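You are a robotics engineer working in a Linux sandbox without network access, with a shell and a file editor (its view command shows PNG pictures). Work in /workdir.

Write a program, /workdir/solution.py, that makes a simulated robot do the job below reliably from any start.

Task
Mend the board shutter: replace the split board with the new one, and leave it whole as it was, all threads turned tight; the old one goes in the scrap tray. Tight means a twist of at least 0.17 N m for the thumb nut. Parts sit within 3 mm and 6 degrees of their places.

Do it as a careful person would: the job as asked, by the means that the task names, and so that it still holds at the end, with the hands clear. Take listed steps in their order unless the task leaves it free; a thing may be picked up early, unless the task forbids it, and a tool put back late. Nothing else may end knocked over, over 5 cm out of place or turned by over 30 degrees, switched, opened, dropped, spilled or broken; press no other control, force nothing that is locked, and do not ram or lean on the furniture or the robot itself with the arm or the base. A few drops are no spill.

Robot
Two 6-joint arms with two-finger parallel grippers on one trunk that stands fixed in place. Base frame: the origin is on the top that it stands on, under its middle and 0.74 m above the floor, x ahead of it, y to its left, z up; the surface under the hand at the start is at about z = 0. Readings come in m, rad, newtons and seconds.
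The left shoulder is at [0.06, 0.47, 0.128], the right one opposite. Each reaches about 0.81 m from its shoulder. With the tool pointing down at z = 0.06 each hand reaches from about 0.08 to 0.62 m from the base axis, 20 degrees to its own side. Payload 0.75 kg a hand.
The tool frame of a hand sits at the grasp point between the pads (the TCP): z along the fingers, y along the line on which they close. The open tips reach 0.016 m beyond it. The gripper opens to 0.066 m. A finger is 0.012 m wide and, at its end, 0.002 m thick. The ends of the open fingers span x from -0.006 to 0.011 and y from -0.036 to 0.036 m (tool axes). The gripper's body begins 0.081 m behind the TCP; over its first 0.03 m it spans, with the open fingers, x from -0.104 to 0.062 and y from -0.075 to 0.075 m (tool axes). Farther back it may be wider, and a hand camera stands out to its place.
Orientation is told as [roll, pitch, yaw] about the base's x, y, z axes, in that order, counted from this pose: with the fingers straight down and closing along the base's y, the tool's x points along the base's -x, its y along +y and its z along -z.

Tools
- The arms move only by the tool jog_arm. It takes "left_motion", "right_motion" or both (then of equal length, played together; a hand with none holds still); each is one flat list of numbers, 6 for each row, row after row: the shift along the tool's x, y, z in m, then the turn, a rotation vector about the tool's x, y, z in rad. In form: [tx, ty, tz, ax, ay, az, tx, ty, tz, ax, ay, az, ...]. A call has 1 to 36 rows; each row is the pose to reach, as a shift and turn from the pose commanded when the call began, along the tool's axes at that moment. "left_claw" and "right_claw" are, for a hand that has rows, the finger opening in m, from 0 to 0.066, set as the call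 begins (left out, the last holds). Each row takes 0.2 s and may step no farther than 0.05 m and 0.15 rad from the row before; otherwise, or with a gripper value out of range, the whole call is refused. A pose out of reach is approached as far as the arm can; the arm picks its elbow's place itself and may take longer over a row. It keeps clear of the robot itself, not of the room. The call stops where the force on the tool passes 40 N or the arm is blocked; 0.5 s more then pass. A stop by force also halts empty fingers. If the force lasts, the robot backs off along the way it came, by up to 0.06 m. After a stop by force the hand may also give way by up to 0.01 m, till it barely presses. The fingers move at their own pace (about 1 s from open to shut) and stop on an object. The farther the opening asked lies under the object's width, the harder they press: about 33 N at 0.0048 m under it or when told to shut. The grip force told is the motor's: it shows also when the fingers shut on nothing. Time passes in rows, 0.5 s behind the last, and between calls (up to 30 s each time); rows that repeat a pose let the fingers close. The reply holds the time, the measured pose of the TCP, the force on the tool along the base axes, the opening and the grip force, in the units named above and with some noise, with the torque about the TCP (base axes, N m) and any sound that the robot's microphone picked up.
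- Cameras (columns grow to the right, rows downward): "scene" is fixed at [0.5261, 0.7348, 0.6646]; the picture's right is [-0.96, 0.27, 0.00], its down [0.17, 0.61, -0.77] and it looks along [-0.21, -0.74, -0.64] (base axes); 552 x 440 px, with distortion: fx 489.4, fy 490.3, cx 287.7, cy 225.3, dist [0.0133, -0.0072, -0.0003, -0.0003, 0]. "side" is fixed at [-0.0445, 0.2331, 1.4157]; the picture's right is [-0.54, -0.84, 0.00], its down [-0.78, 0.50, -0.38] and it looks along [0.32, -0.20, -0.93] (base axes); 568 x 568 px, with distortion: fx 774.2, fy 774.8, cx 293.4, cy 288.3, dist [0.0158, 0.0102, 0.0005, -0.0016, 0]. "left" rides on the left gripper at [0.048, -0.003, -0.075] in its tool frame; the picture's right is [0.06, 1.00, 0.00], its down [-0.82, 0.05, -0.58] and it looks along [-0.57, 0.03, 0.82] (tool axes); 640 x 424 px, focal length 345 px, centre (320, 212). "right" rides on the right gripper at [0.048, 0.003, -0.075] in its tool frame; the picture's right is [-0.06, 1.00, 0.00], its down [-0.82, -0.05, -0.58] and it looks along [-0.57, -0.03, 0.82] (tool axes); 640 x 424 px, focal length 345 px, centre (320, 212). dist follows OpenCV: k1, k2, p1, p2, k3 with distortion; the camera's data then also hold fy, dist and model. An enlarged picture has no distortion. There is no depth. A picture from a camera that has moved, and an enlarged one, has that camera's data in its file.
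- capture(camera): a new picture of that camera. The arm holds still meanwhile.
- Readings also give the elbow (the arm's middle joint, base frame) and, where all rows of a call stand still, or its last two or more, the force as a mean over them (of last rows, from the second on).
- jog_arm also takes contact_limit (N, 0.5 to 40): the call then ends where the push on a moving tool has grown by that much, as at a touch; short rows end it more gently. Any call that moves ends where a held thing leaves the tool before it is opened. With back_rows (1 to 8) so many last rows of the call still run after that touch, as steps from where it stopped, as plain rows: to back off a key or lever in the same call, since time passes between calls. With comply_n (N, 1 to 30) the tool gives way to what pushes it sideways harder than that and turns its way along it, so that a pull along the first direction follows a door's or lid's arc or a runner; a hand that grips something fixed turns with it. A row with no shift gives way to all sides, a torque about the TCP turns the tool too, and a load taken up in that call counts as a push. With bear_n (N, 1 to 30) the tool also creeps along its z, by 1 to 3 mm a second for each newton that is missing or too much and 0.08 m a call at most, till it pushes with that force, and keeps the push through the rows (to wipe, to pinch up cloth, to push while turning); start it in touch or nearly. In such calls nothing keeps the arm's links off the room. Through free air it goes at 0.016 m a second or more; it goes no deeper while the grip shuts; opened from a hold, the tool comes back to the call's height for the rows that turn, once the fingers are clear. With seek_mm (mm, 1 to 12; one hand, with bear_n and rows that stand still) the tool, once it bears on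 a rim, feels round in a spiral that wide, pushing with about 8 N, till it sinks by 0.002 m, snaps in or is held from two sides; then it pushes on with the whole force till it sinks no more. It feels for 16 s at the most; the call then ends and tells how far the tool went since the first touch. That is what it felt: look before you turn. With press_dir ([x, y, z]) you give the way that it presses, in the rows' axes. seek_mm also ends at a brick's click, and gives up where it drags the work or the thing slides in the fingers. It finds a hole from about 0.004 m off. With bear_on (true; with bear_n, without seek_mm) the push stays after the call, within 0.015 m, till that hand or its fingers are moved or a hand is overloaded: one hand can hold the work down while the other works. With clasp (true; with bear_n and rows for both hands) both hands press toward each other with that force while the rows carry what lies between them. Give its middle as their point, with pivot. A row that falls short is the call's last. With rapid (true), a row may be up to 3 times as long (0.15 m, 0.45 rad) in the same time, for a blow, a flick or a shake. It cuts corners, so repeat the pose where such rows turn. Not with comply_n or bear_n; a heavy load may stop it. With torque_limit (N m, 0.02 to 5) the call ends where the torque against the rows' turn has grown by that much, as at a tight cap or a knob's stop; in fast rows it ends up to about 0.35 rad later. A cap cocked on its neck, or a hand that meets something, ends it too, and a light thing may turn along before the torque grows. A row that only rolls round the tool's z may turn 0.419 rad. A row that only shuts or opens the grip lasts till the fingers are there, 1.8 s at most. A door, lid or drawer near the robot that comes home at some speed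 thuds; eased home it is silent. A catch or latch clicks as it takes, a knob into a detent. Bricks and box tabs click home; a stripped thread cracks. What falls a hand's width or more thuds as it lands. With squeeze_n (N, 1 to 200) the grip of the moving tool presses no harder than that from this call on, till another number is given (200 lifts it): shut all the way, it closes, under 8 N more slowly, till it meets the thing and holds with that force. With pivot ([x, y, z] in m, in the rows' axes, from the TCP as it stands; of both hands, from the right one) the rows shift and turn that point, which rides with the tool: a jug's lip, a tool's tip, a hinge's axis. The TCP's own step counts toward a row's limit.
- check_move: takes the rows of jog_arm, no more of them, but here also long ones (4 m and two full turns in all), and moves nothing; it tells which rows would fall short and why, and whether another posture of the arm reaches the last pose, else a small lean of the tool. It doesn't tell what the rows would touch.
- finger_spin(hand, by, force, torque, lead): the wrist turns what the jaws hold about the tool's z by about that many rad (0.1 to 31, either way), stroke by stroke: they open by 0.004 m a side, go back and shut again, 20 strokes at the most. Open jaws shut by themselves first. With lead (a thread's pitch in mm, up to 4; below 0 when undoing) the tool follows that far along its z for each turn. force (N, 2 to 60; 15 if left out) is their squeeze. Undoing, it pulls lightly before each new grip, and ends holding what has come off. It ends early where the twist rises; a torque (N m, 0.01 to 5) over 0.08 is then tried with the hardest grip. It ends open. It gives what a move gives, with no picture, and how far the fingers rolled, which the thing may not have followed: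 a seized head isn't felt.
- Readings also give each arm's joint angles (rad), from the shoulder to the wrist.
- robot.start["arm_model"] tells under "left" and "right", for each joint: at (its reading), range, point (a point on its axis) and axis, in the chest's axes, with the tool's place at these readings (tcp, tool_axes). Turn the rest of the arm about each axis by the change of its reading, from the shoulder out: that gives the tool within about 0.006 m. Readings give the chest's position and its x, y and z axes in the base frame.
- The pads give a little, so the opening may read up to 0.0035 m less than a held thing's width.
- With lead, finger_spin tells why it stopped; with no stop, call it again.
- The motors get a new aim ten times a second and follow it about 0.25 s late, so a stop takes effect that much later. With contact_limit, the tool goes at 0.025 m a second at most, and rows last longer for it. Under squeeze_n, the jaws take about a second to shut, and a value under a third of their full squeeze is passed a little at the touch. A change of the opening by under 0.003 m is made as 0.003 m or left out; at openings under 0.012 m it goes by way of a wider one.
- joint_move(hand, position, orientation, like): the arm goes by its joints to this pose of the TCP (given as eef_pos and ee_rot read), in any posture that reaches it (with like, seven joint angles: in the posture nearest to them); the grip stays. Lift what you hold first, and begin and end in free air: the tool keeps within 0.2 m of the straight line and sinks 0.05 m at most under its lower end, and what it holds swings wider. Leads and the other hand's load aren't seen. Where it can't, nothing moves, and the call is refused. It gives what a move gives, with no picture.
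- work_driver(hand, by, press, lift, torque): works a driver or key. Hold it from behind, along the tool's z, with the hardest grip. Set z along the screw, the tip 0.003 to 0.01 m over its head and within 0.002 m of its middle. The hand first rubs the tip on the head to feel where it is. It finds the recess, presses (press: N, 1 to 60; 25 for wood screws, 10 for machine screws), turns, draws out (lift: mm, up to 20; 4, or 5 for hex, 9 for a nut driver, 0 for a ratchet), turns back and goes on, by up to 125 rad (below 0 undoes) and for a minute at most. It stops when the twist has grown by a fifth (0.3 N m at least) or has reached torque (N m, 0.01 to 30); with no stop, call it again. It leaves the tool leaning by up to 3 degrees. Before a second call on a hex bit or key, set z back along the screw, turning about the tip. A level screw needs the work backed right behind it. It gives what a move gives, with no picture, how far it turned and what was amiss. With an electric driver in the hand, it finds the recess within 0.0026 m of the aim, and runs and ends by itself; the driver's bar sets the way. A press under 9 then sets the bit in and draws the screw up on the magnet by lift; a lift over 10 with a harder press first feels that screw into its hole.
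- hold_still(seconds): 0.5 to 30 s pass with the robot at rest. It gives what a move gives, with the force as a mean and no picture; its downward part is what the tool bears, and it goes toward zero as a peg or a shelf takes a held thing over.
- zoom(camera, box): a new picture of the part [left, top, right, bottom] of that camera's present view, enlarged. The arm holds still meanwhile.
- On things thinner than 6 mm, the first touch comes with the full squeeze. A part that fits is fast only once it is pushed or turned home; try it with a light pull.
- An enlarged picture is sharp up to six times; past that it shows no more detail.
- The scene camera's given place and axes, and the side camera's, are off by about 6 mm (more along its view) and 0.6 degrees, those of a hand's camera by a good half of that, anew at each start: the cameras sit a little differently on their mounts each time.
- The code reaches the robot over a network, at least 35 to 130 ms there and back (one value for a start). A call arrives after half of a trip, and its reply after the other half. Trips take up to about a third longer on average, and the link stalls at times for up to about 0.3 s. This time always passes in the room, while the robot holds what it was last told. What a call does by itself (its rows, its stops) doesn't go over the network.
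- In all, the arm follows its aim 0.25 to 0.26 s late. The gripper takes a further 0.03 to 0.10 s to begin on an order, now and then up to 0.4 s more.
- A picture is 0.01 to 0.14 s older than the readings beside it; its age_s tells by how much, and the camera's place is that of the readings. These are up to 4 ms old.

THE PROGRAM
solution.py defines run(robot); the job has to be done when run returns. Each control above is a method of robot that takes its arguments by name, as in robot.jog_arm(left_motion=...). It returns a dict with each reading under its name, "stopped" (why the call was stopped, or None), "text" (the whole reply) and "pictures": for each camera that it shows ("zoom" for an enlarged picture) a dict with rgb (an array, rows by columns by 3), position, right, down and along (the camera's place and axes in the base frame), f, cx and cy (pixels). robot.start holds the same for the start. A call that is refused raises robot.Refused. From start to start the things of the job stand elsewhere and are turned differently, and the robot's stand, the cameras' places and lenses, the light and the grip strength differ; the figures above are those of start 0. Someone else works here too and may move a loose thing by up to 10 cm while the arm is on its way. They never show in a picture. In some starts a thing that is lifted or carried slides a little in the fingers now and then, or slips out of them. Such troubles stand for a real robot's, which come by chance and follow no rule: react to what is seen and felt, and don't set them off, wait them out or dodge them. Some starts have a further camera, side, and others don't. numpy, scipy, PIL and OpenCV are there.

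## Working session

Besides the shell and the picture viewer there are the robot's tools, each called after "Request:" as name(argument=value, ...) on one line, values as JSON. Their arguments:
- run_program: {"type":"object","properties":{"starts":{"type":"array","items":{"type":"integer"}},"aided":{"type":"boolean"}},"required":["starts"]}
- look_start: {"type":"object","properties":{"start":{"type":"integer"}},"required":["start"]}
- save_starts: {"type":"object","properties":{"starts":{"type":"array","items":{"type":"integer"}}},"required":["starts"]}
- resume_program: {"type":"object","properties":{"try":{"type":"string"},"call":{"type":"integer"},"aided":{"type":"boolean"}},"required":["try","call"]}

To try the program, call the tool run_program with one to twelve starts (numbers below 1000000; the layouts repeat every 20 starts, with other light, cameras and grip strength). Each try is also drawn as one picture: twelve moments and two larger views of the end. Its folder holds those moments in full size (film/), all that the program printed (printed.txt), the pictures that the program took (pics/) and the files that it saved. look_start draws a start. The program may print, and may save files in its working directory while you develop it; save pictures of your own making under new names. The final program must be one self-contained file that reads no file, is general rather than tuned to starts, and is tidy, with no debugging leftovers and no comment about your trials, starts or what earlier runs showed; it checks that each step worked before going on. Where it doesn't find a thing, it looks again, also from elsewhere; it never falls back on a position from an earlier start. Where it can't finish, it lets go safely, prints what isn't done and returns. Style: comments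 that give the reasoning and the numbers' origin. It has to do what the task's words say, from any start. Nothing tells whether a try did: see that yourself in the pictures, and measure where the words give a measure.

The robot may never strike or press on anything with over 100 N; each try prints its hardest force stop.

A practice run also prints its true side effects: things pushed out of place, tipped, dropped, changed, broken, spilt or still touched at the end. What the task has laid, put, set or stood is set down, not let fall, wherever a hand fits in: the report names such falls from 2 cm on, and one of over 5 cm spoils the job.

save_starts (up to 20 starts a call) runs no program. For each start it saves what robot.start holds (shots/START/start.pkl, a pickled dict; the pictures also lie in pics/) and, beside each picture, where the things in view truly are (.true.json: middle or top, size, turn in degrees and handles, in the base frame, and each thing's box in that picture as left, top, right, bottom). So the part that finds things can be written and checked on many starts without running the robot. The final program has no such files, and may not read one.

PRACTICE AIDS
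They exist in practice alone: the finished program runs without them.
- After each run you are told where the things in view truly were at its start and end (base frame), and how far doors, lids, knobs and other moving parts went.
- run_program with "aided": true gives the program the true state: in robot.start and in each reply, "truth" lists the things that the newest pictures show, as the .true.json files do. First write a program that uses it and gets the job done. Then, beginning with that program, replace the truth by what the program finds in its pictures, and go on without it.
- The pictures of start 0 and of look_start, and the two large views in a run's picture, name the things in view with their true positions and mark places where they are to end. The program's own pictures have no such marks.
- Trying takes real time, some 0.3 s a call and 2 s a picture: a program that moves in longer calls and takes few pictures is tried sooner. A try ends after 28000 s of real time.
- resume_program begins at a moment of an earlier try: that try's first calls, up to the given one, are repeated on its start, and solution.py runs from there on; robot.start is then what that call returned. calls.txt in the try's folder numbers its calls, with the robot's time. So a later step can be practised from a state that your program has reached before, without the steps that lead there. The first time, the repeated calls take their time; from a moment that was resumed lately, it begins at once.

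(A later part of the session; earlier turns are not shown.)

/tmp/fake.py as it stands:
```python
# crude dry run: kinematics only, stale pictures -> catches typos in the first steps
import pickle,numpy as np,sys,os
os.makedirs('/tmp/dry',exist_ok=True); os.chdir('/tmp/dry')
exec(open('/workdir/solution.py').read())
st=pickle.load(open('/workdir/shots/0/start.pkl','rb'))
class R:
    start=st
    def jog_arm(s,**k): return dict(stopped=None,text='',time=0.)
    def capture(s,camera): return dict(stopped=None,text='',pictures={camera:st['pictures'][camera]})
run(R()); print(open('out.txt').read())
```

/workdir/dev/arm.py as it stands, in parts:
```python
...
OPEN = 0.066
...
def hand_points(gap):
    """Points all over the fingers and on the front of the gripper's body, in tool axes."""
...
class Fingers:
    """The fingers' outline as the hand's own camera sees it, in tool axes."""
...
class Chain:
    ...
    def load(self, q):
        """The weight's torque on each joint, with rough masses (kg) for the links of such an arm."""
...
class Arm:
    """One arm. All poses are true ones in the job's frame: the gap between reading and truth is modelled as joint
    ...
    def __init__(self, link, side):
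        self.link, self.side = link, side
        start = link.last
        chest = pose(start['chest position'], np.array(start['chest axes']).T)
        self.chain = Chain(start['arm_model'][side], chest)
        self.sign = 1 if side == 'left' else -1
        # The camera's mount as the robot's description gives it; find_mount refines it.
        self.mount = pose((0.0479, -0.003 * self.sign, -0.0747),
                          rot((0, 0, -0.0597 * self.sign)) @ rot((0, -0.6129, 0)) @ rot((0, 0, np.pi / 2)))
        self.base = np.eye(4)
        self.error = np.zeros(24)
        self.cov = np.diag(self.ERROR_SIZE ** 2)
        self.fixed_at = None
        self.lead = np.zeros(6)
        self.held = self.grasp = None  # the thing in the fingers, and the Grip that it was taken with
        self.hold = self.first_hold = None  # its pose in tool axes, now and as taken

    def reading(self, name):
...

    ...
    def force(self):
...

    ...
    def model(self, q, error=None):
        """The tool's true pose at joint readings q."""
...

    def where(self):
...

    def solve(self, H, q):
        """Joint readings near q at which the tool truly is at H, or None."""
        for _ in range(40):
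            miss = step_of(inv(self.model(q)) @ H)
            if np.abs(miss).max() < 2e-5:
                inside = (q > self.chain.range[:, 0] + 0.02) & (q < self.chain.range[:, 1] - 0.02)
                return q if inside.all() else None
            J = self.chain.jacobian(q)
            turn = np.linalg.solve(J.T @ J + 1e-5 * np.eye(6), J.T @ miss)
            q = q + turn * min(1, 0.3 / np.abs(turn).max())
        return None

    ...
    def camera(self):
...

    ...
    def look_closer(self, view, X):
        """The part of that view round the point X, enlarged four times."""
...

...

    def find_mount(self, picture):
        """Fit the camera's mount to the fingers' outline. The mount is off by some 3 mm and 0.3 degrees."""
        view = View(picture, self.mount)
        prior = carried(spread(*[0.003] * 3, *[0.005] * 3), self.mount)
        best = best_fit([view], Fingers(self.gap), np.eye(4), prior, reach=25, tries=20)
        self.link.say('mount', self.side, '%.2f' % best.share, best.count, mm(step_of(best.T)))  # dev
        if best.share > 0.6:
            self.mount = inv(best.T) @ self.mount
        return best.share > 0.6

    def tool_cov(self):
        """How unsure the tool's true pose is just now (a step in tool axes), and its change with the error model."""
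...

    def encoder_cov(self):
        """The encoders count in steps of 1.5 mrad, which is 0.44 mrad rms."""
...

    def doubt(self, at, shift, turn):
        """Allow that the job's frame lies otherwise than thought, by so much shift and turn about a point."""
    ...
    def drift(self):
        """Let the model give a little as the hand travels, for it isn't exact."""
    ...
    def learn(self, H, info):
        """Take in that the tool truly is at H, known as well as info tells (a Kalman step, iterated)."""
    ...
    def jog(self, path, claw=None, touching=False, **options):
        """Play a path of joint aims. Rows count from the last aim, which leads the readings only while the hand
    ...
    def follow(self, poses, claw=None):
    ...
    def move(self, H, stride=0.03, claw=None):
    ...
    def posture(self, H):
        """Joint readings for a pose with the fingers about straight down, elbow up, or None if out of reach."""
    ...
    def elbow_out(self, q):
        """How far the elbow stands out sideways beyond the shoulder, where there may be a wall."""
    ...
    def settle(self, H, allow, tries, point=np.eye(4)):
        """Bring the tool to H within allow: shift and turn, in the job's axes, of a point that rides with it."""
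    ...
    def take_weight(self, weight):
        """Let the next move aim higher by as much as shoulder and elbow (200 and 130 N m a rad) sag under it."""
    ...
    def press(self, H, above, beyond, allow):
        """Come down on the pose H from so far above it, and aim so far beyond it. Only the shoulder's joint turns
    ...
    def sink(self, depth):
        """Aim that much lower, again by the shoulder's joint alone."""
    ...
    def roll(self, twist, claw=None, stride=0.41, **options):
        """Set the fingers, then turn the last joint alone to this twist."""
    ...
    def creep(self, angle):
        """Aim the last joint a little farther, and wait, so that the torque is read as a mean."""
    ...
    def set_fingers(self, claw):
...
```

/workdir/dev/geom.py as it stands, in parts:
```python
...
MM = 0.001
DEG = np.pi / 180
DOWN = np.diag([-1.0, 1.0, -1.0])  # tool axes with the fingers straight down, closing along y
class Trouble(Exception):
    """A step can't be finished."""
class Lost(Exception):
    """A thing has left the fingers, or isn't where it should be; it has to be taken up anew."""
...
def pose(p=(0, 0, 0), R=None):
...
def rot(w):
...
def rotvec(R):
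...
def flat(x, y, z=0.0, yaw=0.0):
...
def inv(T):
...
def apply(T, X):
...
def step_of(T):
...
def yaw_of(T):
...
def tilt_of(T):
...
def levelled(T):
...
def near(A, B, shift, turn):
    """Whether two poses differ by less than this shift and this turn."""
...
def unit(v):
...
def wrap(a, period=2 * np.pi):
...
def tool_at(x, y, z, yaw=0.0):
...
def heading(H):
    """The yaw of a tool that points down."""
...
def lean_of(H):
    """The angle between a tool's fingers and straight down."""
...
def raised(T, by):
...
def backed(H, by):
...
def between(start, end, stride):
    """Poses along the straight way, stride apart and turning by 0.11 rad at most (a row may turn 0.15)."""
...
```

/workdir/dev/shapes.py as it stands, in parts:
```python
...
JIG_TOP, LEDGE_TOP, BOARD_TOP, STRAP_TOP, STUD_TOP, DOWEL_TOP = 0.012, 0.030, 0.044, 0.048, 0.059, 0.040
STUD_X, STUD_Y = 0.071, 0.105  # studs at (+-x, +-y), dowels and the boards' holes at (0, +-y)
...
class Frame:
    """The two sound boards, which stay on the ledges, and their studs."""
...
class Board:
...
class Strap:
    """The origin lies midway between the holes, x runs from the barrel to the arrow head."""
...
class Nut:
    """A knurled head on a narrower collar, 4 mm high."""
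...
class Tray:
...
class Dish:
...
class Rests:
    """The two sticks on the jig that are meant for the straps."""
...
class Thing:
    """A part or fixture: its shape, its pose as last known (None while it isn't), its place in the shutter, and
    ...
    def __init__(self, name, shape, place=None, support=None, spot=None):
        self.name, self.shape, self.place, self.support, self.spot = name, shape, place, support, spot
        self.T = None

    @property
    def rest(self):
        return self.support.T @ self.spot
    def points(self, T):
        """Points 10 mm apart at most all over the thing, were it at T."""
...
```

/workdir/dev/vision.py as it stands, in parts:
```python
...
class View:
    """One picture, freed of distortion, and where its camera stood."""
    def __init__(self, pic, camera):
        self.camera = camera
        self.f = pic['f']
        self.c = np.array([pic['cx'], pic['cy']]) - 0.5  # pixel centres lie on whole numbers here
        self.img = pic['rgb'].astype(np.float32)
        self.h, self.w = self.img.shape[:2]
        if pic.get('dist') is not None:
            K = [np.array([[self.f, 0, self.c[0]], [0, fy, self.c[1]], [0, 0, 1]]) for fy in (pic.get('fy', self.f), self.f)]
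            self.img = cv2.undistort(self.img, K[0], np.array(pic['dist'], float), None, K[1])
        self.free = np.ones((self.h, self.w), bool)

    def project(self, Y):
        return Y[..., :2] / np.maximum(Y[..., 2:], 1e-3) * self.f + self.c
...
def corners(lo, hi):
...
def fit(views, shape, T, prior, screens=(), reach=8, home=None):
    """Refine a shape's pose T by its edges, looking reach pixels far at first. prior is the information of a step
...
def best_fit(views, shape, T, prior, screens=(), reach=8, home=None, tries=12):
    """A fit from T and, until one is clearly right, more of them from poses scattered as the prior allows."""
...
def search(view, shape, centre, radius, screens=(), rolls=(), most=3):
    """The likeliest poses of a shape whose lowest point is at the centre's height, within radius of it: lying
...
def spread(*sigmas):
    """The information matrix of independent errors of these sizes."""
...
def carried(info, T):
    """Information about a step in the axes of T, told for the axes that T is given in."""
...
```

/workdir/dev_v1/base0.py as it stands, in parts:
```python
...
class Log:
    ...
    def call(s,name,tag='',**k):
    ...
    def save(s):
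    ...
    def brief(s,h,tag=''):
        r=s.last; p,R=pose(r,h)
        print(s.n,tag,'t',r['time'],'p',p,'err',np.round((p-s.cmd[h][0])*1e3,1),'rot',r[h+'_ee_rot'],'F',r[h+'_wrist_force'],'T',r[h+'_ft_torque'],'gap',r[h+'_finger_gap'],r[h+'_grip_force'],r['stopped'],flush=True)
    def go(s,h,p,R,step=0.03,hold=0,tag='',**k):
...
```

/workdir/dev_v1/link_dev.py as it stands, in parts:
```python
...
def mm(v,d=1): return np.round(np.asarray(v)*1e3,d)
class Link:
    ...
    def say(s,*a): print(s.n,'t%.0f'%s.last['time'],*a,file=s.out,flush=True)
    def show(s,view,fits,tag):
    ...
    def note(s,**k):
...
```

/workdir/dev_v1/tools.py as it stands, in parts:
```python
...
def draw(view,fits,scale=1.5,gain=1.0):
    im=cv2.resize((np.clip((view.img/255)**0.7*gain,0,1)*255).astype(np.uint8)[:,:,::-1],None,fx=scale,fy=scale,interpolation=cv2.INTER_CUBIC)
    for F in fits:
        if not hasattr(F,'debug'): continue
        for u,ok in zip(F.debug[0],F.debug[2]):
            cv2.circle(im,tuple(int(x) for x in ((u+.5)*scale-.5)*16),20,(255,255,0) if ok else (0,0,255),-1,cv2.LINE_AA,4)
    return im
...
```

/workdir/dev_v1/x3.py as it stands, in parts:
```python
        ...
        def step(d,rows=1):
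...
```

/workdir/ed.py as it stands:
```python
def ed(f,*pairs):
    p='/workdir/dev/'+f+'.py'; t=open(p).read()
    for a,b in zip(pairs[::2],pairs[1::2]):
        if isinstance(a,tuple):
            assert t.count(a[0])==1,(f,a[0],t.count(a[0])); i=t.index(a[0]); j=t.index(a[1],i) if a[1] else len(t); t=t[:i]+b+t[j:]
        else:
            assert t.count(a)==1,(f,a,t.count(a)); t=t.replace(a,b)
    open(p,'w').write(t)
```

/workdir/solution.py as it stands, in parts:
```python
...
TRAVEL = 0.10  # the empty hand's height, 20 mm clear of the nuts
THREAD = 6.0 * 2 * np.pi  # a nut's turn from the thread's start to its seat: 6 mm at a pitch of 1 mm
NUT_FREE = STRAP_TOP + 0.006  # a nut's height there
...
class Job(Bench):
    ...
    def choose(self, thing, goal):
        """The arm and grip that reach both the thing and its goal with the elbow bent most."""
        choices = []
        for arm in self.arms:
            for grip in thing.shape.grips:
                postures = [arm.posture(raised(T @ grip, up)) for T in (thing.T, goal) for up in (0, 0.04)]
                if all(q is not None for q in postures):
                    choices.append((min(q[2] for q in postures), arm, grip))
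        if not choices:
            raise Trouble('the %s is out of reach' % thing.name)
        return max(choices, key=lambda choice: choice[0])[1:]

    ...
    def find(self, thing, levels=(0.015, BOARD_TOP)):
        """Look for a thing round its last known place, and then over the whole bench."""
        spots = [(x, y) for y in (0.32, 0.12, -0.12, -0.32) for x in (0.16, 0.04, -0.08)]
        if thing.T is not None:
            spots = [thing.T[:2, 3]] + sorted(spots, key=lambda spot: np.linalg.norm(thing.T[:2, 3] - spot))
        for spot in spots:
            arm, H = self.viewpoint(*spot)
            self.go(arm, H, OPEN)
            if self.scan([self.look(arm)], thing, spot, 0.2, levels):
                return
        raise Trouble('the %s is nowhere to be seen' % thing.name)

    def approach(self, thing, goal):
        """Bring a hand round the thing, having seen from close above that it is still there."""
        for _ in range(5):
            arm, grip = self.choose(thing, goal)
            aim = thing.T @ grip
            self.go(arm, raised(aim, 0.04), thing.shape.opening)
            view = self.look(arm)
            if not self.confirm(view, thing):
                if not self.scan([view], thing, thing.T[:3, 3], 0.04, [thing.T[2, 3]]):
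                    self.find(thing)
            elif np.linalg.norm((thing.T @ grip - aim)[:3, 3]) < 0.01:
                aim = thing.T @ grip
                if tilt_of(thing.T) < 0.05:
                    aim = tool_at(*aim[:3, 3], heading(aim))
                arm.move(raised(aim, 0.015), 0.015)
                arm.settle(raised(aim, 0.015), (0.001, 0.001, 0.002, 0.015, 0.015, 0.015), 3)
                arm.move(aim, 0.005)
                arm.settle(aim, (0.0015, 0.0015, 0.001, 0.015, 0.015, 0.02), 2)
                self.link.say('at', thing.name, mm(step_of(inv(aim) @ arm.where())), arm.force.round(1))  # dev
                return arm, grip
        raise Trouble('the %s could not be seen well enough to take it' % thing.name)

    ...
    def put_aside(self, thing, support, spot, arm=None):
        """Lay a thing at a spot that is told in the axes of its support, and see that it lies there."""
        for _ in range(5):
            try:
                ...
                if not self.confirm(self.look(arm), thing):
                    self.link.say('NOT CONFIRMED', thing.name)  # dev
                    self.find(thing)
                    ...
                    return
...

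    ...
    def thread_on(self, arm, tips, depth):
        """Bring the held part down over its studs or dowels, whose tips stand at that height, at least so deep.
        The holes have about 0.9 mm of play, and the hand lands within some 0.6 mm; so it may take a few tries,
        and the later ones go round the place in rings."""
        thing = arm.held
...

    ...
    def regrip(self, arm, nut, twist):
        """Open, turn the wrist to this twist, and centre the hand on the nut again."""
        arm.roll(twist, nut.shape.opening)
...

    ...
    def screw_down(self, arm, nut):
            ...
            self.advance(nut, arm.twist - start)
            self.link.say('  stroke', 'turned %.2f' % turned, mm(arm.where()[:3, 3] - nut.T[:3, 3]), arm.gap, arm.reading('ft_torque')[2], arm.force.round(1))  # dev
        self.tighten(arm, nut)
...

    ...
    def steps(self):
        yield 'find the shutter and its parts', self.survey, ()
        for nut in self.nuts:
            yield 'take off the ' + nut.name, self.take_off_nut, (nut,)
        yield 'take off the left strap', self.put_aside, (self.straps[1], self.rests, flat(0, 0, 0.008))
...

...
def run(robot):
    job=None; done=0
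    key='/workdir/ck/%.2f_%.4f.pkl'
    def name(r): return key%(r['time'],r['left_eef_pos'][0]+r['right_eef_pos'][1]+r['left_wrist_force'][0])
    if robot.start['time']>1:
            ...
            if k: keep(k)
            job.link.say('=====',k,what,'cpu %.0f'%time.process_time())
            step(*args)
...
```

```bash
cd /workdir; cat > dev/eyes.py <<'E'
from dev.arm import *
from dev.link_dev import *


# ---------------------------------------------------------------- knowing where things are

class Bench:
    """What is known of the things on the bench, and the ways of looking that keep it true."""

    def __init__(self, robot):
        self.link = Link(robot)
        self.arms = [Arm(self.link, side) for side in ('left', 'right')]
        self.frame = Thing('shutter', Frame())
        self.tray = Thing('scrap tray', Tray())
        self.dish = Thing('nut dish', Dish())
        self.rests = Thing('strap rests', Rests())
        self.old = Thing('split board', Board('worn'), flat(0, 0, LEDGE_TOP), self.tray, flat(0, 0, 0.004))
        self.new = Thing('new board', Board('paint'), flat(0, 0, LEDGE_TOP), self.frame)
        # Only the left hand reaches the rests, and only the right one the dish. So the right strap is laid across
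        # the dish, its middle over the dish's, and each nut waits on the sound board next to its stud: 45 mm
        # off, which leaves room for the turning fingers, and on the side away from where the strap goes.
        self.straps = [Thing('left strap', Strap(), flat(0, STUD_Y, BOARD_TOP), self.rests, flat(0, 0, 0.008)),
                       Thing('right strap', Strap(), flat(0, -STUD_Y, BOARD_TOP), self.dish, flat(0.0225, 0, 0.013))]
        self.nuts = [Thing('%s %s nut' % (end, side), Nut(), flat(x, s * STUD_Y, STRAP_TOP),
                           self.frame, flat(x, s * (STUD_Y - 0.045), BOARD_TOP))
                     for side, s in (('right', -1), ('left', 1)) for end, x in (('near', -STUD_X), ('far', STUD_X))]

    def others(self, thing):
        known = [self.frame, self.old, self.new, self.tray, self.dish, self.rests] + self.straps + self.nuts
        return [other for other in known if other is not thing and other.T is not None]

    def headroom(self, points, but):
        """How far these points are above whatever else lies under them, or within 15 mm of that. The jig's own
        stops, which aren't modelled, reach 24 mm."""
        floor = np.full(len(points), 0.024)
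        for other in self.others(but):
            for box in other.shape.boxes:
                lo, hi = np.sort(apply(inv(levelled(other.T)) @ other.T, corners(*box)), 0)[[0, -1]]
                local = apply(inv(levelled(other.T)), points)[:, :2]
                over = ((local > lo[:2] - 0.015) & (local < hi[:2] + 0.015)).all(1)
                floor[over] = np.maximum(floor[over], other.T[2, 3] + hi[2])
        return (points[:, 2] - floor).min()

    def room(self, points, but):
        """The least distance of these points from anything else, negative inside it. Besides the things, there is
        the jig under them and the leaflet, which leans back from just behind the jig's far edge."""
        least = min(points[:, 2].min() - JIG_TOP, (0.235 + 0.6 * points[:, 2] - points[:, 0]).min())
        for other in self.others(but):
            boxes, local = np.array(other.shape.boxes), apply(inv(other.T), points)[:, None]
            out = np.maximum(boxes[:, 0] - local, local - boxes[:, 1])
            least = min(least, (np.linalg.norm(np.maximum(out, 0), axis=2) + np.minimum(out.max(2), 0)).min())
        return least

    # ---- the hand's own pose

    def fix(self, arm, view):
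        """Learn the hand's true pose from where the shutter shows in its picture."""
        arm.drift()
        H, screens = arm.where(), self.others(self.frame)
        known = arm.tool_cov()[0] + arm.encoder_cov()
        for cov in (known, known + np.diag([0.005 ** 2] * 3 + [0.02 ** 2] * 3)):
            unsure = np.sqrt(np.diag(cov))
            pixels = view.f * (unsure[:3].max() / 0.15 + unsure[3:].max())
            # Where the pose is too unsure for the nearest edges to be the right ones, many likely poses are tried.
            best = best_fit([view], self.frame.shape, np.eye(4), carried(np.linalg.inv(cov), H), screens,
                            np.clip(3 * pixels, 8, 25), tries=40 if pixels > 8 else 4)
            self.link.say('  fix', arm.side, '%.2f' % best.share, best.count, 'px %.1f' % pixels, 'surprise', mm(apply(inv(best.T), H[:3, 3]) - H[:3, 3]), mm(-rotvec(best.T[:3, :3])), 'at', mm(H[:3, 3]))  # dev
            view.fits = getattr(view, 'fits', []) + [best]  # dev
            if best.share > 0.6 and best.count > 30:
                true = inv(best.T) @ H
                arm.learn(true, carried(best.info, inv(true)))
                view.camera = arm.camera()
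                return True
            if best.count < 60 * best.share or not best.count:  # hardly any of the shutter is in view
                break
        return False

    def shaken(self):
        """The shutter has a millimetre of play in the jig, and may have used it."""
        for arm in self.arms:
            arm.doubt((0, 0, 0), (0.001, 0.001, 0.0001), (0.0005, 0.0005, 0.007))

    # ---- the thing in the fingers

    def check_grip(self, arm):
        """Raise Lost unless the fingers stand as far apart as the thing is wide; the pads give by a millimetre."""
        if not -0.003 < arm.gap - arm.grasp.width < 0.004:
            raise Lost('the fingers are %.0f mm apart' % (arm.gap / MM))

    def measure_hold(self, arm, view):
        """Find how the held thing sits. The pads fix it across and in yaw; it can slide and swivel between them."""
        thing, H = arm.held, arm.where()
        home, pads = H @ arm.first_hold, H @ pose((0, 0, 0.011))
        usual = spread(0.002, 0.0005, 0.0015, 0.01, 0.01 if thing in self.nuts else 0.04, 0.01)
        slid = spread(0.006, 0.0005, 0.004, 0.04, 0.12, 0.01)
        for prior, tries, enough in ((usual, 8, 0.75), (slid, 40, 0.55)):
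            best = best_fit([view], thing.shape, H @ arm.hold, carried(prior, inv(home) @ pads), (), 15, home, tries)
            self.link.say('  hold', thing.name, '%.2f' % best.share, best.count, 'change', mm(step_of(inv(pads) @ best.T @ inv(H @ arm.hold) @ pads)), 'hold', mm(step_of(pose(R=DOWN) @ inv(H) @ best.T)), 'gap', arm.gap)  # dev
            view.fits = getattr(view, 'fits', []) + [best]  # dev
            if best.share > enough and best.count > 15:
                arm.hold = inv(H) @ best.T
                return True
        return False

    def look(self, arm):
        """Take a picture with this hand, and learn from it where the hand is and how it holds what it has."""
        view = arm.look()
        if arm.held:
            self.check_grip(arm)
            view.shows_held = self.measure_hold(arm, view)
            arm.track()
        view.shows_shutter = self.fix(arm, view)
        arm.track()
        self.link.note(cam=view.camera, tool=arm.where(), things={t.name: t.T for t in self.others(None)}); self.link.show(view, view.fits, 'look')  # dev
        return view

    # ---- things that lie about

    def believable(self, thing, found):
        """Whether enough of the outline was found, and not on something else of the same make."""
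        needed = {Nut: 20, Rests: 110}.get(type(thing.shape), 45)  # one of the two rests alone gives about 90
        if found.share < 0.65 or found.least < 4 or found.count < needed:
            return False
        twins = [other.T[:3, 3] for other in self.others(thing) if type(other.shape) is type(thing.shape)]
        if isinstance(thing.shape, Board):
            twins += [(x, 0, LEDGE_TOP) for x in (-STUD_X, STUD_X)]
        size = np.maximum(thing.shape.boxes[0][1] * 0.6, 0.012)
        return all(np.abs(apply(inv(found.T), twin) / size).max() > 1 for twin in twins)

    def confirm(self, view, thing):
        """Measure a thing that should show about where it was last known."""
        prior = spread(0.005, 0.005, 0.003, 0.02, 0.02, 0.03)
        found = best_fit([view], thing.shape, thing.T, prior, self.others(thing), 15)
        self.link.say('  confirm', thing.name, '%.2f' % found.share, found.count, 'change', mm(step_of(inv(thing.T) @ found.T)), 'at', mm(step_of(found.T)))  # dev
        self.link.show(view, [found], 'confirm ' + thing.name)  # dev
        seen = self.believable(thing, found)
        if seen:
            thing.T = found.T
        return seen

    def sightings(self, views, thing, centre, radius, levels, tumbled=False):
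        """Believable poses of a thing within radius of the centre that fit all these pictures. It lies at about
        one of these heights and, unless it may have tumbled, level."""
        screens, rolls = self.others(thing), thing.shape.rolls if tumbled else ()
        prior = spread(0.02, 0.02, 0.012, *[0.2 if tumbled else 0.04] * 2, 0.1)
        finds = [fit(views, thing.shape, T, prior, screens, 15) for view in views for level in levels
                 for T in search(view, thing.shape, np.r_[centre[:2], level], radius, screens, rolls)]
        finds = sorted(finds, key=lambda found: -found.merit)
        finds = [best_fit(views, thing.shape, found.T, 10 * prior, screens, 15) for found in finds[:5]]
        self.link.say('  scan', thing.name, [('%.2f' % f.share, f.count, int(f.least), *mm(f.T[:3, 3], 0).tolist(), round(tilt_of(f.T) / DEG)) for f in sorted(finds, key=lambda f: -f.merit)[:3]])  # dev
        self.link.note(scan=(thing.name, len(views), centre, radius, levels, tumbled))  # dev
        for k, view in enumerate(views): self.link.show(view, sorted(finds, key=lambda f: -f.merit)[:1], 'scan%d %s' % (k, thing.name))  # dev
        return [found for found in finds if self.believable(thing, found)]

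    def adopt(self, thing, finds):
        """Take the best of these as the thing's pose; of a symmetric thing, the like pose that is turned least."""
        if finds:
            T, period = max(finds, key=lambda found: found.merit).T, thing.shape.period
            if isinstance(thing.shape, Board) and T[2, 2] < 0:
                T = T @ pose((0, 0, thing.shape.top), DOWN)
            if period:
                T = T @ flat(0, 0, 0, wrap(yaw_of(T), period) - yaw_of(T))
            elif tilt_of(T) > 0.06:  # tipped about its own y
                T = flat(*T[:3, 3], np.arctan2(T[1, 2], T[0, 2])) @ pose(R=rot((0, tilt_of(T), 0)))
            else:
                T = flat(*T[:3, 3])
            thing.T = T
        return bool(finds)

    def room_views(self):
        """New pictures from the cameras that stand in the room, in the base frame."""
        views = []
        for name in sorted({'scene', 'side'} & set(self.link.robot.start['pictures'])):
            picture = self.link.call('capture', camera=name)['pictures'][name]
            axes = Rotation.from_matrix(np.array([picture[k] for k in ('right', 'down', 'along')]).T).as_matrix()
            views.append(View(picture, pose(picture['position'], axes)))
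        return views
E
cat > dev/job.py <<'E'
from dev.eyes import *


# ---------------------------------------------------------------- finding, taking and putting down

CLEARANCE = 0.013  # under a carried thing: a moving arm sags by up to 5 mm, and the tips may reach 4 mm lower
LEAN = 35 * DEG  # leaning farther, the gripper's body would hang as low as the fingers
TRIES = 8  # at moving one part, falls and all


class Hands(Bench):

    def rest_pose(self, arm):
        """Straight ahead of the shoulder, where the arm is out of the other's way and its elbow off the wall."""
        return arm.base @ tool_at(0.27, 0.44 * arm.sign, 0.2)

    def go(self, arm, H, claw=None):
        """Take the empty hand to H, with the other hand out of its way."""
        for other in self.arms:
            if other is not arm and not near(other.where(), self.rest_pose(other), 0.05, np.pi):
                self.fly(other, self.rest_pose(other))
        self.fly(arm, H, claw)

    def fly(self, arm, H, claw=None):
        """Go up, across 20 mm over the highest thing on the bench, and down to H."""
        here = arm.where()
        if np.linalg.norm((H - here)[:2, 3]) < 0.008:
            return arm.move(H, 0.02, claw)
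        top = max(thing.points(thing.T)[:, 2].max() for thing in self.others(None)) + 0.02
        up, over = (raised(T, max(top - apply(T, hand_points(OPEN))[:, 2].min(), 0)) for T in (here, H))
        # By way of the mean heading, so that the wrist never turns the short way round through its stop.
        middle = tool_at(*(up + over)[:3, 3] / 2, (heading(up) + heading(over)) / 2)
        legs = ((here, up, 0.015), (up, middle, 0.035), (middle, over, 0.035), (over, H, 0.02))
        arm.follow([T for leg in legs for T in between(*leg)], claw)

    def look_from(self, x, y, side=None):
        """A picture from as near to over that spot as the hand on its side (or on this one) gets with ease."""
        arm = self.arms[0 if (y if side is None else side) > 0.02 else 1]
        shifts = [(dx, dy) for dx in np.arange(-8, 5) * 0.025 for dy in np.arange(-6, 7) * 0.025]
        for dx, dy in sorted(shifts, key=np.linalg.norm):
            H = tool_at(x + dx, y + dy, 0.22)
            q = arm.posture(H)
            if q is not None and q[2] > 0.6 and arm.elbow_out(q) < 0.015:  # the elbow still bent, and off the wall
                self.go(arm, H, OPEN)
                break
        return arm, self.look(arm)

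    def find(self, thing):
        """Look for a thing round its last known place, and then all over the bench. A loose part may lie any way
        up, and it takes pictures from several sides to tell how."""
        spots = [(x, y) for y in (0.32, 0.11, -0.11, -0.32) for x in (0.15, -0.06)]
        if thing.T is not None:
            spots = [thing.T[:2, 3]] + sorted(spots, key=lambda spot: np.linalg.norm(thing.T[:2, 3] - spot))
        loose = bool(thing.shape.rolls)
        for x, y in spots:
            # The camera looks ahead, so it stands short of the spot.
            stands = ((-0.1, -0.04), (-0.1, 0.04), (0, 0)) if loose else ((-0.03, 0),)
            arms, views = zip(*(self.look_from(x + dx, y + dy, y) for dx, dy in stands))
            levels = (0.016, BOARD_TOP) if loose else (JIG_TOP,)
            if self.adopt(thing, self.sightings(views, thing, (x, y), 0.17, levels, loose)):
                if thing in self.nuts:
                    close = arms[-1].look_closer(views[-1], thing.middle())
                    self.link.note(cam=close.camera, tool=arms[-1].where(), things={t.name: t.T for t in self.others(None)})  # dev
                    level = thing.middle()[2] - 0.01
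                    self.adopt(thing, self.sightings([close], thing, thing.middle(), 0.02, [level], loose))
                self.link.say('FOUND', thing.name, mm(step_of(thing.T)))  # dev
                return
        raise Trouble('the %s is nowhere to be seen' % thing.name)

    def landing(self, thing, goal, hold):
        """The tool's pose that puts a thing with this hold at its goal. If it was taken lying on its side, that is
        too much of a lean; then it is turned part of the way, and rights itself when it is let go."""
        H = goal @ inv(hold)
        if lean_of(H) > LEAN:
            about = pose(apply(goal, (0, 0, thing.shape.top / 2)))
            H = about @ pose(R=rot(unit(np.cross(H[:3, 2], (0, 0, -1))) * (lean_of(H) - LEAN))) @ inv(about) @ H
            H = raised(H, goal[2, 3] - thing.points(H @ hold)[:, 2].min())
        return H

    def choose(self, thing, goal):
        """The arm and grip that take the thing to its goal best: with room for the fingers at both ends, with
        little lean and turn of the hand, and with the elbow well bent."""
        options = []
        for grip in thing.shape.grips:
            start, end = grip.aim(thing.T), self.landing(thing, goal, inv(grip.T))
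            if lean_of(start) < 50 * DEG:
                hand = np.r_[hand_points(grip.opening), hand_points(grip.width)]
                squeeze = sum(max(1 - self.room(apply(H, hand), thing) / MM, 0) for H in (start, end))
                cost = grip.cost + 0.7 * squeeze + 0.5 * abs(wrap(heading(start) - heading(end)))
                cost += 10 * max(lean_of(start) - LEAN, 0) + 6 * lean_of(goal @ grip.T)
                options.append((cost, grip, start, end))
        best = (np.inf, None, None)
        for cost, grip, start, end in sorted(options, key=lambda option: option[0]):
            for arm in self.arms if cost < best[0] else ():
                postures = [arm.posture(H) for T in (start, end) for H in (T, backed(T, 0.04))]
                if all(q is not None for q in postures):
                    stretch = max(1 - 0.5 * q[2] for q in postures)
                    best = min(best, (cost + stretch, arm, grip), key=lambda choice: choice[0])
        if best[1] is None:
            raise Trouble('the %s is out of reach' % thing.name)
        self.link.say('  chose', best[1].side, 'cost %.2f' % best[0], 'grip', thing.shape.grips.index(best[2]), mm(best[2].T[:3, 3]), 'lean', round(lean_of(best[2].aim(thing.T)) / DEG), round(lean_of(goal @ best[2].T) / DEG), 'room', mm(self.room(apply(best[2].aim(thing.T), hand_points(best[2].opening)), thing)))  # dev
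        return best[1:]

    def approach(self, thing, goal):
        """Bring an open hand round the thing, having seen from close above that it is still there."""
        for _ in range(5):
            arm, grip = self.choose(thing, goal)
            planned = grip.aim(thing.T)
            self.go(arm, backed(planned, 0.04), grip.opening)
            if not self.confirm(self.look(arm), thing):
                self.find(thing)
            elif near(planned, grip.aim(thing.T), 0.008, 0.1):
                aim = grip.aim(thing.T)
                arm.move(backed(aim, 0.015), 0.015)
                arm.settle(backed(aim, 0.015), (0.001, 0.001, 0.002, 0.015, 0.015, 0.015), 3)
                arm.move(aim, 0.005)
                arm.settle(aim, (0.0015, 0.0015, 0.001, 0.015, 0.015, 0.02), 2)
                self.link.say('at', thing.name, mm(step_of(inv(aim) @ arm.where())), arm.force.round(1))  # dev
                arm.grasp = grip
                return arm
        raise Trouble('the %s could not be seen well enough to take it' % thing.name)

    def lift(self, arm, thing):
        """Lift what the fingers have shut on clear of its surroundings."""
        # Shutting has centred it between the pads; along them it sits where it lay.
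        x, _, z = apply(inv(arm.where()), arm.grasp.aim(thing.T)[:3, 3])
        arm.held = thing
        arm.hold = arm.first_hold = pose((x, 0, z)) @ inv(arm.grasp.T)
        self.check_grip(arm)
        arm.take_weight(thing.shape.weight)
        rise = CLEARANCE - min(self.headroom(thing.points(thing.T), thing), 0)
        arm.move(raised(arm.where(), rise), 0.004)
        self.link.say('lifted', thing.name, 'by', mm(rise), mm(arm.where()[:3, 3]), arm.gap, arm.reading('grip_force'), arm.force.round(1))  # dev
        self.shaken()
        self.check_grip(arm)

    def carry(self, arm, H):
        """Carry the held thing slowly to above the tool's pose H, low over what lies under it: if it slips, it
        neither falls far nor tumbles."""
        thing = arm.held
        way = [arm.where()] + between(arm.where(), H, 0.012)
        hand = hand_points(arm.gap)
        needs = [T[2, 3] - min(self.headroom(thing.points(T @ arm.hold), thing),
                               self.headroom(apply(T, hand), thing) + 0.004) for T in way]
        heights = [max(needs[max(i - 3, 0):i + 4]) + CLEARANCE for i in range(len(way))]
        stops = way[:1] + [raised(T, z - T[2, 3]) for T, z in zip(way, heights)]
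        arm.follow([T for leg in zip(stops, stops[1:]) for T in between(*leg, 0.015)])
        arm.track()
        self.link.say('carried', thing.name, mm(thing.T[:3, 3]), arm.gap, mm(heights[::3], 0))  # dev
        self.check_grip(arm)

    def let_go(self, arm):
        """Ease off, open the fingers and draw back."""
        arm.held = None
        arm.jog([arm.q] * 2, arm.grasp.opening)
        arm.move(backed(arm.where(), 0.04), 0.008)
        self.shaken()

    def set_down(self, arm):
        """Carry the held thing to its resting place, lower it until something bears it, and let go."""
        thing = arm.held
        self.carry(arm, self.landing(thing, thing.rest, arm.hold))
        self.look(arm)
        aim = self.landing(thing, thing.rest, arm.hold)
        arm.press(aim, 0.003, 0.005, (0.0015, 0.0015, 0.0015, 0.015, 0.015, 0.015))
        for _ in range(5):
            # The soft arm stays behind its aim only where something holds it up.
            short = arm.where()[2, 3] - arm.model(arm.q + arm.lead)[2, 3]
            self.link.say('down', mm(step_of(inv(aim) @ arm.where())), 'short', mm(short), arm.force.round(1))  # dev
            if short > 0.006 or self.link.last['stopped']:
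                break
            arm.sink(0.004)
        arm.track()
        self.let_go(arm)
        thing.T = levelled(thing.T)


# ---------------------------------------------------------------- the job

THREAD = 6.0 * 2 * np.pi  # a nut's turn from the thread's start to its seat: 6 mm at a pitch of 1 mm
NUT_FREE = STRAP_TOP + 0.006  # a nut's height there
FLAT = np.pi / 4  # the nut grips like an octagon, so the pads meet flats again after each eighth of a turn
STROKE = 7 * FLAT  # the most that the wrist's range allows
TIGHT = 0.33  # N m read: 0.17 is asked, the wrist's friction adds up to 0.1, and a reading is 0.03 unsure


class Job(Hands):

    def shift(self, thing, goal, deliver, done):
        """Take a part and deliver it, until a picture shows that this is done. One that slips is taken up anew."""
        for attempt in range(TRIES):  # dev
            arm = self.approach(thing, goal())
            try:
                if self.on_stud(thing):
                    self.undo(arm, thing)
                else:
                    arm.set_fingers(0)
                    self.lift(arm, thing)
                if self.look(arm).shows_held and lean_of(thing.rest @ inv(arm.hold)) < 0.2:
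                    deliver(arm)
                else:
                    self.link.say('ODD hold')  # dev
                    self.set_down(arm)
                if not self.confirm(self.look(arm), thing):
                    self.link.say('NOT CONFIRMED', thing.name)  # dev
                    self.find(thing)
            except Lost as why:  # dev
                self.link.say('LOST', thing.name, why)  # dev
                self.let_go(arm)
                self.find(thing)
            if done(thing):
                return
        raise Trouble('the %s would not go where it belongs' % thing.name)

    # ---- putting a part aside

    def put_aside(self, thing):
        if thing.support is not self.frame:
            self.find(thing.support)
        self.shift(thing, lambda: thing.rest, self.set_down, self.lies_aside)

    def lies_aside(self, thing):
        if thing is self.old:  # on the tray's floor, within its walls
            self.find(self.tray)
            self.link.say('in tray', mm(np.abs(apply(inv(self.tray.T), thing.points(thing.T))).max(0)))  # dev
            return (np.abs(apply(inv(self.tray.T), thing.points(thing.T))) < (0.051, 0.1925, 0.027)).all()
        if thing in self.nuts:
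            return np.linalg.norm((thing.T - thing.rest)[:3, 3]) < 0.008 and tilt_of(thing.T) < 0.1
        if near(thing.T, thing.rest, 0.02, 0.15):
            return True
        self.find(thing.support)  # it may have been moved
        return False

    # ---- fitting a part over its pins

    def thread_on(self, arm, tips, depth):
        """Bring the held part down over its studs or dowels, whose tips stand at that height, at least so deep.
        The holes have about 0.9 mm of play, and the hand lands within some 0.6 mm; so it may take a few tries,
        and the later ones go round the place in rings. If none does it, the part is laid aside for a new grip."""
        thing = arm.held
        self.carry(arm, thing.place @ inv(arm.hold))
        rings = [r * np.array((np.cos(a), np.sin(a))) for r in (0.0008, 0.0015) for a in np.arange(6) * 2.1 + r * 600]
        yaw = 0.05 if thing in self.nuts else 0.004
        for offset in [(0, 0)] * 3 + rings:
            view = self.look(arm)
            if thing in self.nuts:
                close = arm.look_closer(view, thing.middle())
                self.measure_hold(arm, close)
                self.link.note(cam=close.camera, tool=arm.where()); self.link.show(close, close.fits, 'close')  # dev
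            rim = pose((*offset, tips - thing.place[2, 3])) @ thing.place
            arm.press(rim @ inv(arm.hold), 0.003, 0.007, (0.0005, 0.0005, 0.001, 0.012, 0.012, yaw))
            arm.track()
            self.link.say('PRESSED', thing.name, 0, mm(step_of(inv(rim) @ thing.T)), arm.force.round(1))  # dev
            if thing.T[2, 3] > tips - depth - 0.001:
                arm.sink(0.005)
                arm.track()
                self.link.say('  sunk', mm(step_of(inv(rim) @ thing.T)), arm.force.round(1))  # dev
            self.check_grip(arm)
            self.shaken()
            if thing.T[2, 3] < tips - depth:
                return True
            arm.move(raised(rim, 0.008) @ inv(arm.hold), 0.005)
        self.set_down(arm)
        return False

    def seat(self, arm):
        """Thread the held board or strap on, and push it down to its place."""
        thing = arm.held
        if self.thread_on(arm, DOWEL_TOP if thing is self.new else STUD_TOP, 0.003):
            goal = pose(np.r_[thing.T[:2, 3], thing.place[2, 3]], thing.place[:3, :3])
            arm.move(raised(goal, -0.003) @ inv(arm.hold), 0.004)
            self.link.say('seated', thing.name, mm(step_of(inv(thing.place) @ arm.where() @ arm.hold)), arm.force.round(1))  # dev
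            self.let_go(arm)
            thing.T = goal

    def in_place(self, thing):
        """The task allows 3 mm and 6 degrees; a part that isn't right down on its pins shows by a smaller tilt."""
        return near(thing.place, thing.T, 0.003, 3 * DEG)

    def fit_part(self, thing):
        self.shift(thing, lambda: thing.place, self.seat, self.in_place)

    # ---- the nuts

    def on_stud(self, thing):
        miss = np.abs(thing.T - thing.place)[:3, 3]
        return thing in self.nuts and (miss < (0.004, 0.004, 0.01)).all() and tilt_of(thing.T) < 0.2

    def regrip(self, arm, nut, twist):
        """Open, turn the wrist to this twist, and centre the hand on the nut again."""
        arm.roll(twist, arm.grasp.opening)
        x, y, z = arm.grasp.aim(nut.T)[:3, 3]
        arm.settle(tool_at(x, y, z, heading(arm.where())), (0.0015, 0.0015, 0.0015, 0.02, 0.02, 0.05), 2)

    def turn(self, arm, nut, twist, claw=None, **options):
        """Turn the nut by the wrist. It rises or sinks by 1 mm a turn, between the thread's ends."""
        before = arm.twist
        stopped = arm.roll(twist, claw, **options)['stopped']
        self.check_grip(arm)
        nut.turned += arm.twist - before
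        z = np.clip(nut.T[2, 3] - (arm.twist - before) / (2 * np.pi) * MM, STRAP_TOP, NUT_FREE)
        nut.T = flat(*nut.place[:2, 3], z)
        self.link.say('  stroke', 'turned %.2f' % nut.turned, mm(arm.where()[:3, 3] - nut.T[:3, 3]), arm.gap, arm.reading('ft_torque')[2], arm.force.round(1))  # dev
        return stopped

    def undo(self, arm, nut):
        """Turn a nut off its stud, with a stroke to spare, and lift it."""
        home = arm.twist
        nut.turned, nut.tight = THREAD, False
        while nut.turned > -0.9 * STROKE:
            self.regrip(arm, nut, STROKE / 2)
            if self.turn(arm, nut, -STROKE / 2, 0):
                raise Lost('the nut does not turn')
        self.lift(arm, nut)
        arm.roll(home)

    def screw_on(self, arm):
        """Set the held nut on its thread's start, and turn it down to its seat and tight."""
        nut = arm.held
        if not self.thread_on(arm, STUD_TOP, 0.0028):
            return
        home = arm.twist
        arm.held = None
        nut.T, nut.turned = raised(nut.place, NUT_FREE - STRAP_TOP), 0.0
        self.turn(arm, nut, STROKE / 2, stride=0.3, touching=True)  # still pressing, so that the thread takes
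        arm.jog([arm.q])
        while not nut.tight and nut.turned < THREAD + STROKE:
            self.regrip(arm, nut, arm.twist - FLAT * int((arm.twist + STROKE / 2 + 0.1) / FLAT))
            # A stop on torque comes 0.25 s late, so the last 1.2 rad before the seat are turned slowly.
            fast = np.clip(arm.twist + THREAD - 1.2 - nut.turned, arm.twist + 0.01, STROKE / 2)
            seated = self.turn(arm, nut, fast, 0, torque_limit=0.12)
            while not seated and arm.twist < STROKE / 2 - 0.1:
                seated = self.turn(arm, nut, min(arm.twist + 3, STROKE / 2), stride=0.1, torque_limit=0.08)
            if seated:
                self.tighten(arm, nut)
        self.regrip(arm, nut, home)
        arm.move(raised(arm.where(), 0.04), 0.01)
        self.shaken()

    def tighten(self, arm, nut):
        """Creep on until the twist is there. On its seat the nut gets there within 0.3 rad."""
        if arm.twist > 2.0:  # too near the wrist's stop
            self.regrip(arm, nut, arm.twist - 4 * FLAT)
            arm.set_fingers(0)
        before = arm.twist
        trace = []  # dev
        while not nut.tight and arm.twist + arm.lead[5] * arm.chain.spin < before + 0.8:
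            arm.creep(0.05)
            nut.tight = abs(arm.reading('ft_torque')[2]) > TIGHT
            trace.append((arm.twist * 1e3, arm.lead[5] * arm.chain.spin * 1e3, abs(arm.reading('ft_torque')[2]) * 1e3, arm.gap * 1e4, np.linalg.norm((arm.where() - nut.T)[:2, 3]) * 1e4))  # dev
        self.link.say('tight', nut.name, '\n', np.round(np.array(trace).T).astype(int))  # dev
        nut.turned += arm.twist - before
        arm.jog([arm.q])

    def screwed_down(self, nut):
        """Tight within a turn of where the seat should be, and seen there. A nut that binds sooner is cocked."""
        return nut.tight and nut.turned > THREAD - 2 * np.pi and np.linalg.norm((nut.T - nut.place)[:3, 3]) < 0.003

    def fit_nut(self, nut):
        self.shift(nut, lambda: nut.place, self.screw_on, self.screwed_down)

    # ---- from start to end

    def find_shutter(self):
        """Find the shutter to some 15 mm from the room's cameras or, failing that, from the hands'."""
        for arm in self.arms:
            arm.move(self.rest_pose(arm), 0.035)
        for spot in (None, (0.25, 0.15), (0.25, -0.15), (0.35, 0.2), (0.35, -0.2)):
            if spot:
                arm = self.arms[spot[1] < 0]
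                arm.move(tool_at(*spot, 0.28), 0.035)
                views = [arm.look()]
                arm.move(self.rest_pose(arm), 0.035)
            else:
                views = self.room_views()
            # The hands' cameras are up to 6 degrees off their readings, those of the room less than one.
            prior = spread(0.02, 0.02, 0.01, 0.07, 0.07, 0.1) if spot else spread(0.02, 0.02, 0.002, 0.01, 0.01, 0.1)
            finds = [fit([view], self.frame.shape, T, prior, (), 15 if spot else 4)
                     for view in views for T in search(view, self.frame.shape, np.array((0.35, 0, 0)), 0.3)]
            best = max(finds, key=lambda found: found.merit, default=None)
            if best: self.link.say('shutter', '%.2f' % best.share, best.count, mm(step_of(best.T)))  # dev
            if best and best.count > 100 and best.share > 0.4:  # the straps, not yet known, hide a third of it
                return flat(*best.T[:2, 3], 0, wrap(yaw_of(best.T), np.pi))
        raise Trouble('the shutter is nowhere to be seen')

    def survey(self):
        """Find the shutter roughly, then exactly with each hand, and then the other things."""
        base = inv(self.find_shutter())
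        for arm in self.arms:
            arm.base = base
            arm.doubt((0, 0, 0), (0.015, 0.015, 0.001), (0.001, 0.001, 0.02))
        self.frame.T = np.eye(4)
        for thing in [self.old] + self.straps + self.nuts:
            thing.T = thing.place
        views = []
        for arm in self.arms:
            pictures = (self.link.call('capture', camera=arm.side)['pictures'] for _ in range(3))
            if not (arm.find_mount(self.link.robot.start['pictures']) or any(map(arm.find_mount, pictures))):
                raise Trouble('the %s camera does not show its fingers' % arm.side)
            stands = ((-0.1, 0.07), (-0.05, 0.1), (-0.12, 0.13))
            if not any(self.look_from(x, y * arm.sign)[1].shows_shutter for x, y in stands):
                raise Trouble('the %s camera does not show the shutter' % arm.side)
            views += [self.look_from(x, y * arm.sign)[1] for x, y in ((0.13, 0.23), (-0.03, 0.3))]
        for thing, level in ((self.tray, JIG_TOP), (self.new, 0.024), (self.dish, JIG_TOP), (self.rests, JIG_TOP)):
            if not self.adopt(thing, [f for view in views for f in self.sightings([view], thing, (0.05, 0), 0.4, [level])]):
                self.find(thing)
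            self.link.say('found', thing.name, mm(step_of(thing.T)))  # dev
        self.new.spot = levelled(self.new.T)

    def steps(self):
        steps = [('find the shutter and its parts', self.survey)]
        steps += [('take off the ' + part.name, self.put_aside, part) for part in self.nuts + self.straps]
        steps += [('put the split board in the scrap tray', self.put_aside, self.old)]
        steps += [('fit the ' + part.name, self.fit_part, part) for part in [self.new] + self.straps[::-1]]
        return steps + [('fit and tighten the ' + nut.name, self.fit_nut, nut) for nut in self.nuts[::-1]]

    def withdraw(self, arm):
        """Put down what the hand may still hold, and take it clear of the work."""
        if arm.held:
            try:
                self.set_down(arm)
            except (Trouble, Lost):
                self.let_go(arm)
        if self.frame.T is not None:
            self.fly(arm, self.rest_pose(arm), OPEN)
E
cat > /tmp/e.py <<'E'
from ed import ed
ed('arm',
'''    def solve(self, H, q):''','''    def track(self):
        """Note where the held thing is now."""
        if self.held:
            self.held.T = self.where() @ self.hold

    def solve(self, H, q):''',
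'''    def find_mount(self, picture):''','''    def find_mount(self, pictures):''',
'''view = View(picture, self.mount)''','''view = View(pictures[self.side], self.mount)''',
'Fingers(self.gap), np.eye(4)','Fingers(self.gap), np.eye(4)')
ed('shapes','''        self.T = None

''','''        self.T = None
        self.turned, self.tight = 0.0, False  # of a nut: how far it has been screwed on, and whether to the full twist

''')
ed('vision','''        self.free = np.ones((self.h, self.w), bool)
''','''        self.free = np.ones((self.h, self.w), bool)
        self.shows_shutter = self.shows_held = False
''')
ed('link_dev','''            for u,ok in zip(F.debug[0],F.debug[2]):''','''            if id(view) not in F.debug: continue
            for u,ok in zip(F.debug[id(view)][0],F.debug[id(view)][2]):''')
ed('tools','''        for u,ok in zip(F.debug[0],F.debug[2]):''','''        if id(view) not in F.debug: continue
        for u,ok in zip(F.debug[id(view)][0],F.debug[id(view)][2]):''')
E
python3 - < /tmp/e.py
cat > dev/run_dev.py <<'E'
from dev.job import *
import traceback, json
def run(robot):
    cfg=json.load(open('/workdir/dev/cfg.json'))
    job=None; done=0
    key='/workdir/ck/%.2f_%.4f.pkl'
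    def name(r): return key%(r['time'],r['left_eef_pos'][0]+r['right_eef_pos'][1]+r['left_wrist_force'][0])
    def things(): return [job.frame,job.old,job.new,job.tray,job.dish,job.rests]+job.straps+job.nuts
    if robot.start['time']>1:
        st=pickle.load(open(name(robot.start),'rb')); done=st['done']
        robot.start.update(arm_model=st['start']['arm_model']); robot.start['pictures']=dict(st['start']['pictures'])
        job=Job(robot); job.link.n=st['n']
        for a,s in zip(job.arms,st['arms']):
            a.chain.__dict__.update(s.pop('chain')); a.__dict__.update(s)
        for t,s in zip(things(),st['things']): t.T=s['T']; t.turned=s['turned']; t.tight=s['tight']
        job.new.spot=st['things'][2]['spot']
    else: job=Job(robot)
    def keep(k):
        st=dict(done=k,n=job.link.n,start=dict(arm_model=robot.start['arm_model'],pictures={c:0 for c in robot.start['pictures']}),
            arms=[{k:v for k,v in a.__dict__.items() if k not in('link','chain','held','grasp','drive')}|{'chain':dict(a.chain.__dict__)} for a in job.arms],
            things=[dict(T=t.T,turned=t.turned,tight=t.tight,spot=t.spot) for t in things()])
        pickle.dump(st,open(name(job.link.last),'wb'))
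    # practice falls: open the fingers somewhere along a carry
    rng=np.random.default_rng(int(abs(robot.start['left_eef_pos'][0])*1e4)+cfg['seed']); left={}
    carry=job.carry
    def dropping(arm,H):
        kind=type(arm.held.shape).__name__
        if left['n']>0 and rng.random()<cfg['p'][kind] and lean_of(H)<0.2:
            left['n']-=1
            def drive(goals,claw=None):
                del arm.drive
                P=np.array([arm.model(q)[:2,3] for q in goals]); s=np.linalg.norm(P-P[0],axis=1); at=rng.random()*s[-1]
                k=max(int(np.searchsorted(s,at)),1); f=(at-s[k-1])/max(s[k]-s[k-1],1e-9) if k<len(s) else 0
                Arm.drive(arm,goals[:k]+[goals[k-1]+np.clip(f,0,1)*(goals[min(k,len(s)-1)]-goals[k-1])])
                job.link.say('DROP',arm.held.name,mm(step_of(arm.where()@arm.hold)))
                arm.jog([arm.q]*2,arm.grasp.width+0.005); arm.jog([arm.q],0)
                if goals[k+1:k+3]: Arm.drive(arm,goals[k+1:k+3])
            arm.drive=drive
        carry(arm,H)
    job.carry=dropping
    try:
        for k,(what,step,*args) in enumerate(job.steps()):
            if k<done: continue
            if k>=cfg['until']: break
            if k: keep(k)
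            left['n']=cfg['drops']
            job.link.say('=====',k,what,'cpu %.0f'%time.process_time())
            step(*args)
        for arm in job.arms: job.withdraw(arm)
        print('done at',job.link.last['time'])
    except Exception as e:
        job.link.say(traceback.format_exc()); print('FAILED',what,repr(e))
    finally:
        job.link.save()
E
echo '{"seed":0,"p":{"Nut":0,"Strap":0,"Board":0},"drops":1,"until":99}' > dev/cfg.json; ./mk; python3 - < /tmp/fake.py | tail -20
```

```text
37 t0 found strap rests [ 279.4 -130.3   13.1   -4.5  -22.7    8. ]
37 t0 ===== 1 take off the near right nut cpu 29
37 t0   chose right cost 0.10 grip 0 [ 0.   0.  19.5] lean 0 0 room 2.5
40 t0   fix right 0.81 88 px 20.3 surprise [-0.   0.1  0.1] [-0.3 -0.  -0.1] at [ -15.9 -140.8  319.4]
40 t0   confirm near right nut 0.00 0 change [0. 0. 0. 0. 0. 0.] at [ -71. -105.   48.    0.    0.    0.]
43 t0   fix right 0.81 88 px 19.4 surprise [-0.   0.1  0.1] [-0.2 -0.  -0.1] at [ -15.9 -140.8  319.4]
46 t0   fix right 0.81 88 px 18.6 surprise [-0.   0.1  0.1] [-0.2 -0.  -0.1] at [ -15.9 -140.8  319.4]
49 t0   fix right 0.81 88 px 18.0 surprise [-0.   0.1  0. ] [-0.2 -0.  -0.1] at [ -16.  -140.8  319.5]
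49 t0   scan near right nut [('0.81', 126, 62, 28.0, -82.0, 103.0, 100), ('0.81', 126, 62, 28.0, -82.0, 103.0, 100), ('0.81', 126, 62, 28.0, -82.0, 103.0, 100)]
49 t0 Traceback (most recent call last):
  File "<string>", line 1619, in run
  File "<string>", line 1367, in put_aside
  File "<string>", line 1339, in shift
  File "<string>", line 1258, in approach
  File "<string>", line 1209, in find
  File "<string>", line 808, in look_closer
  File "<string>", line 118, in call
AttributeError: 'R' object has no attribute 'zoom'
```

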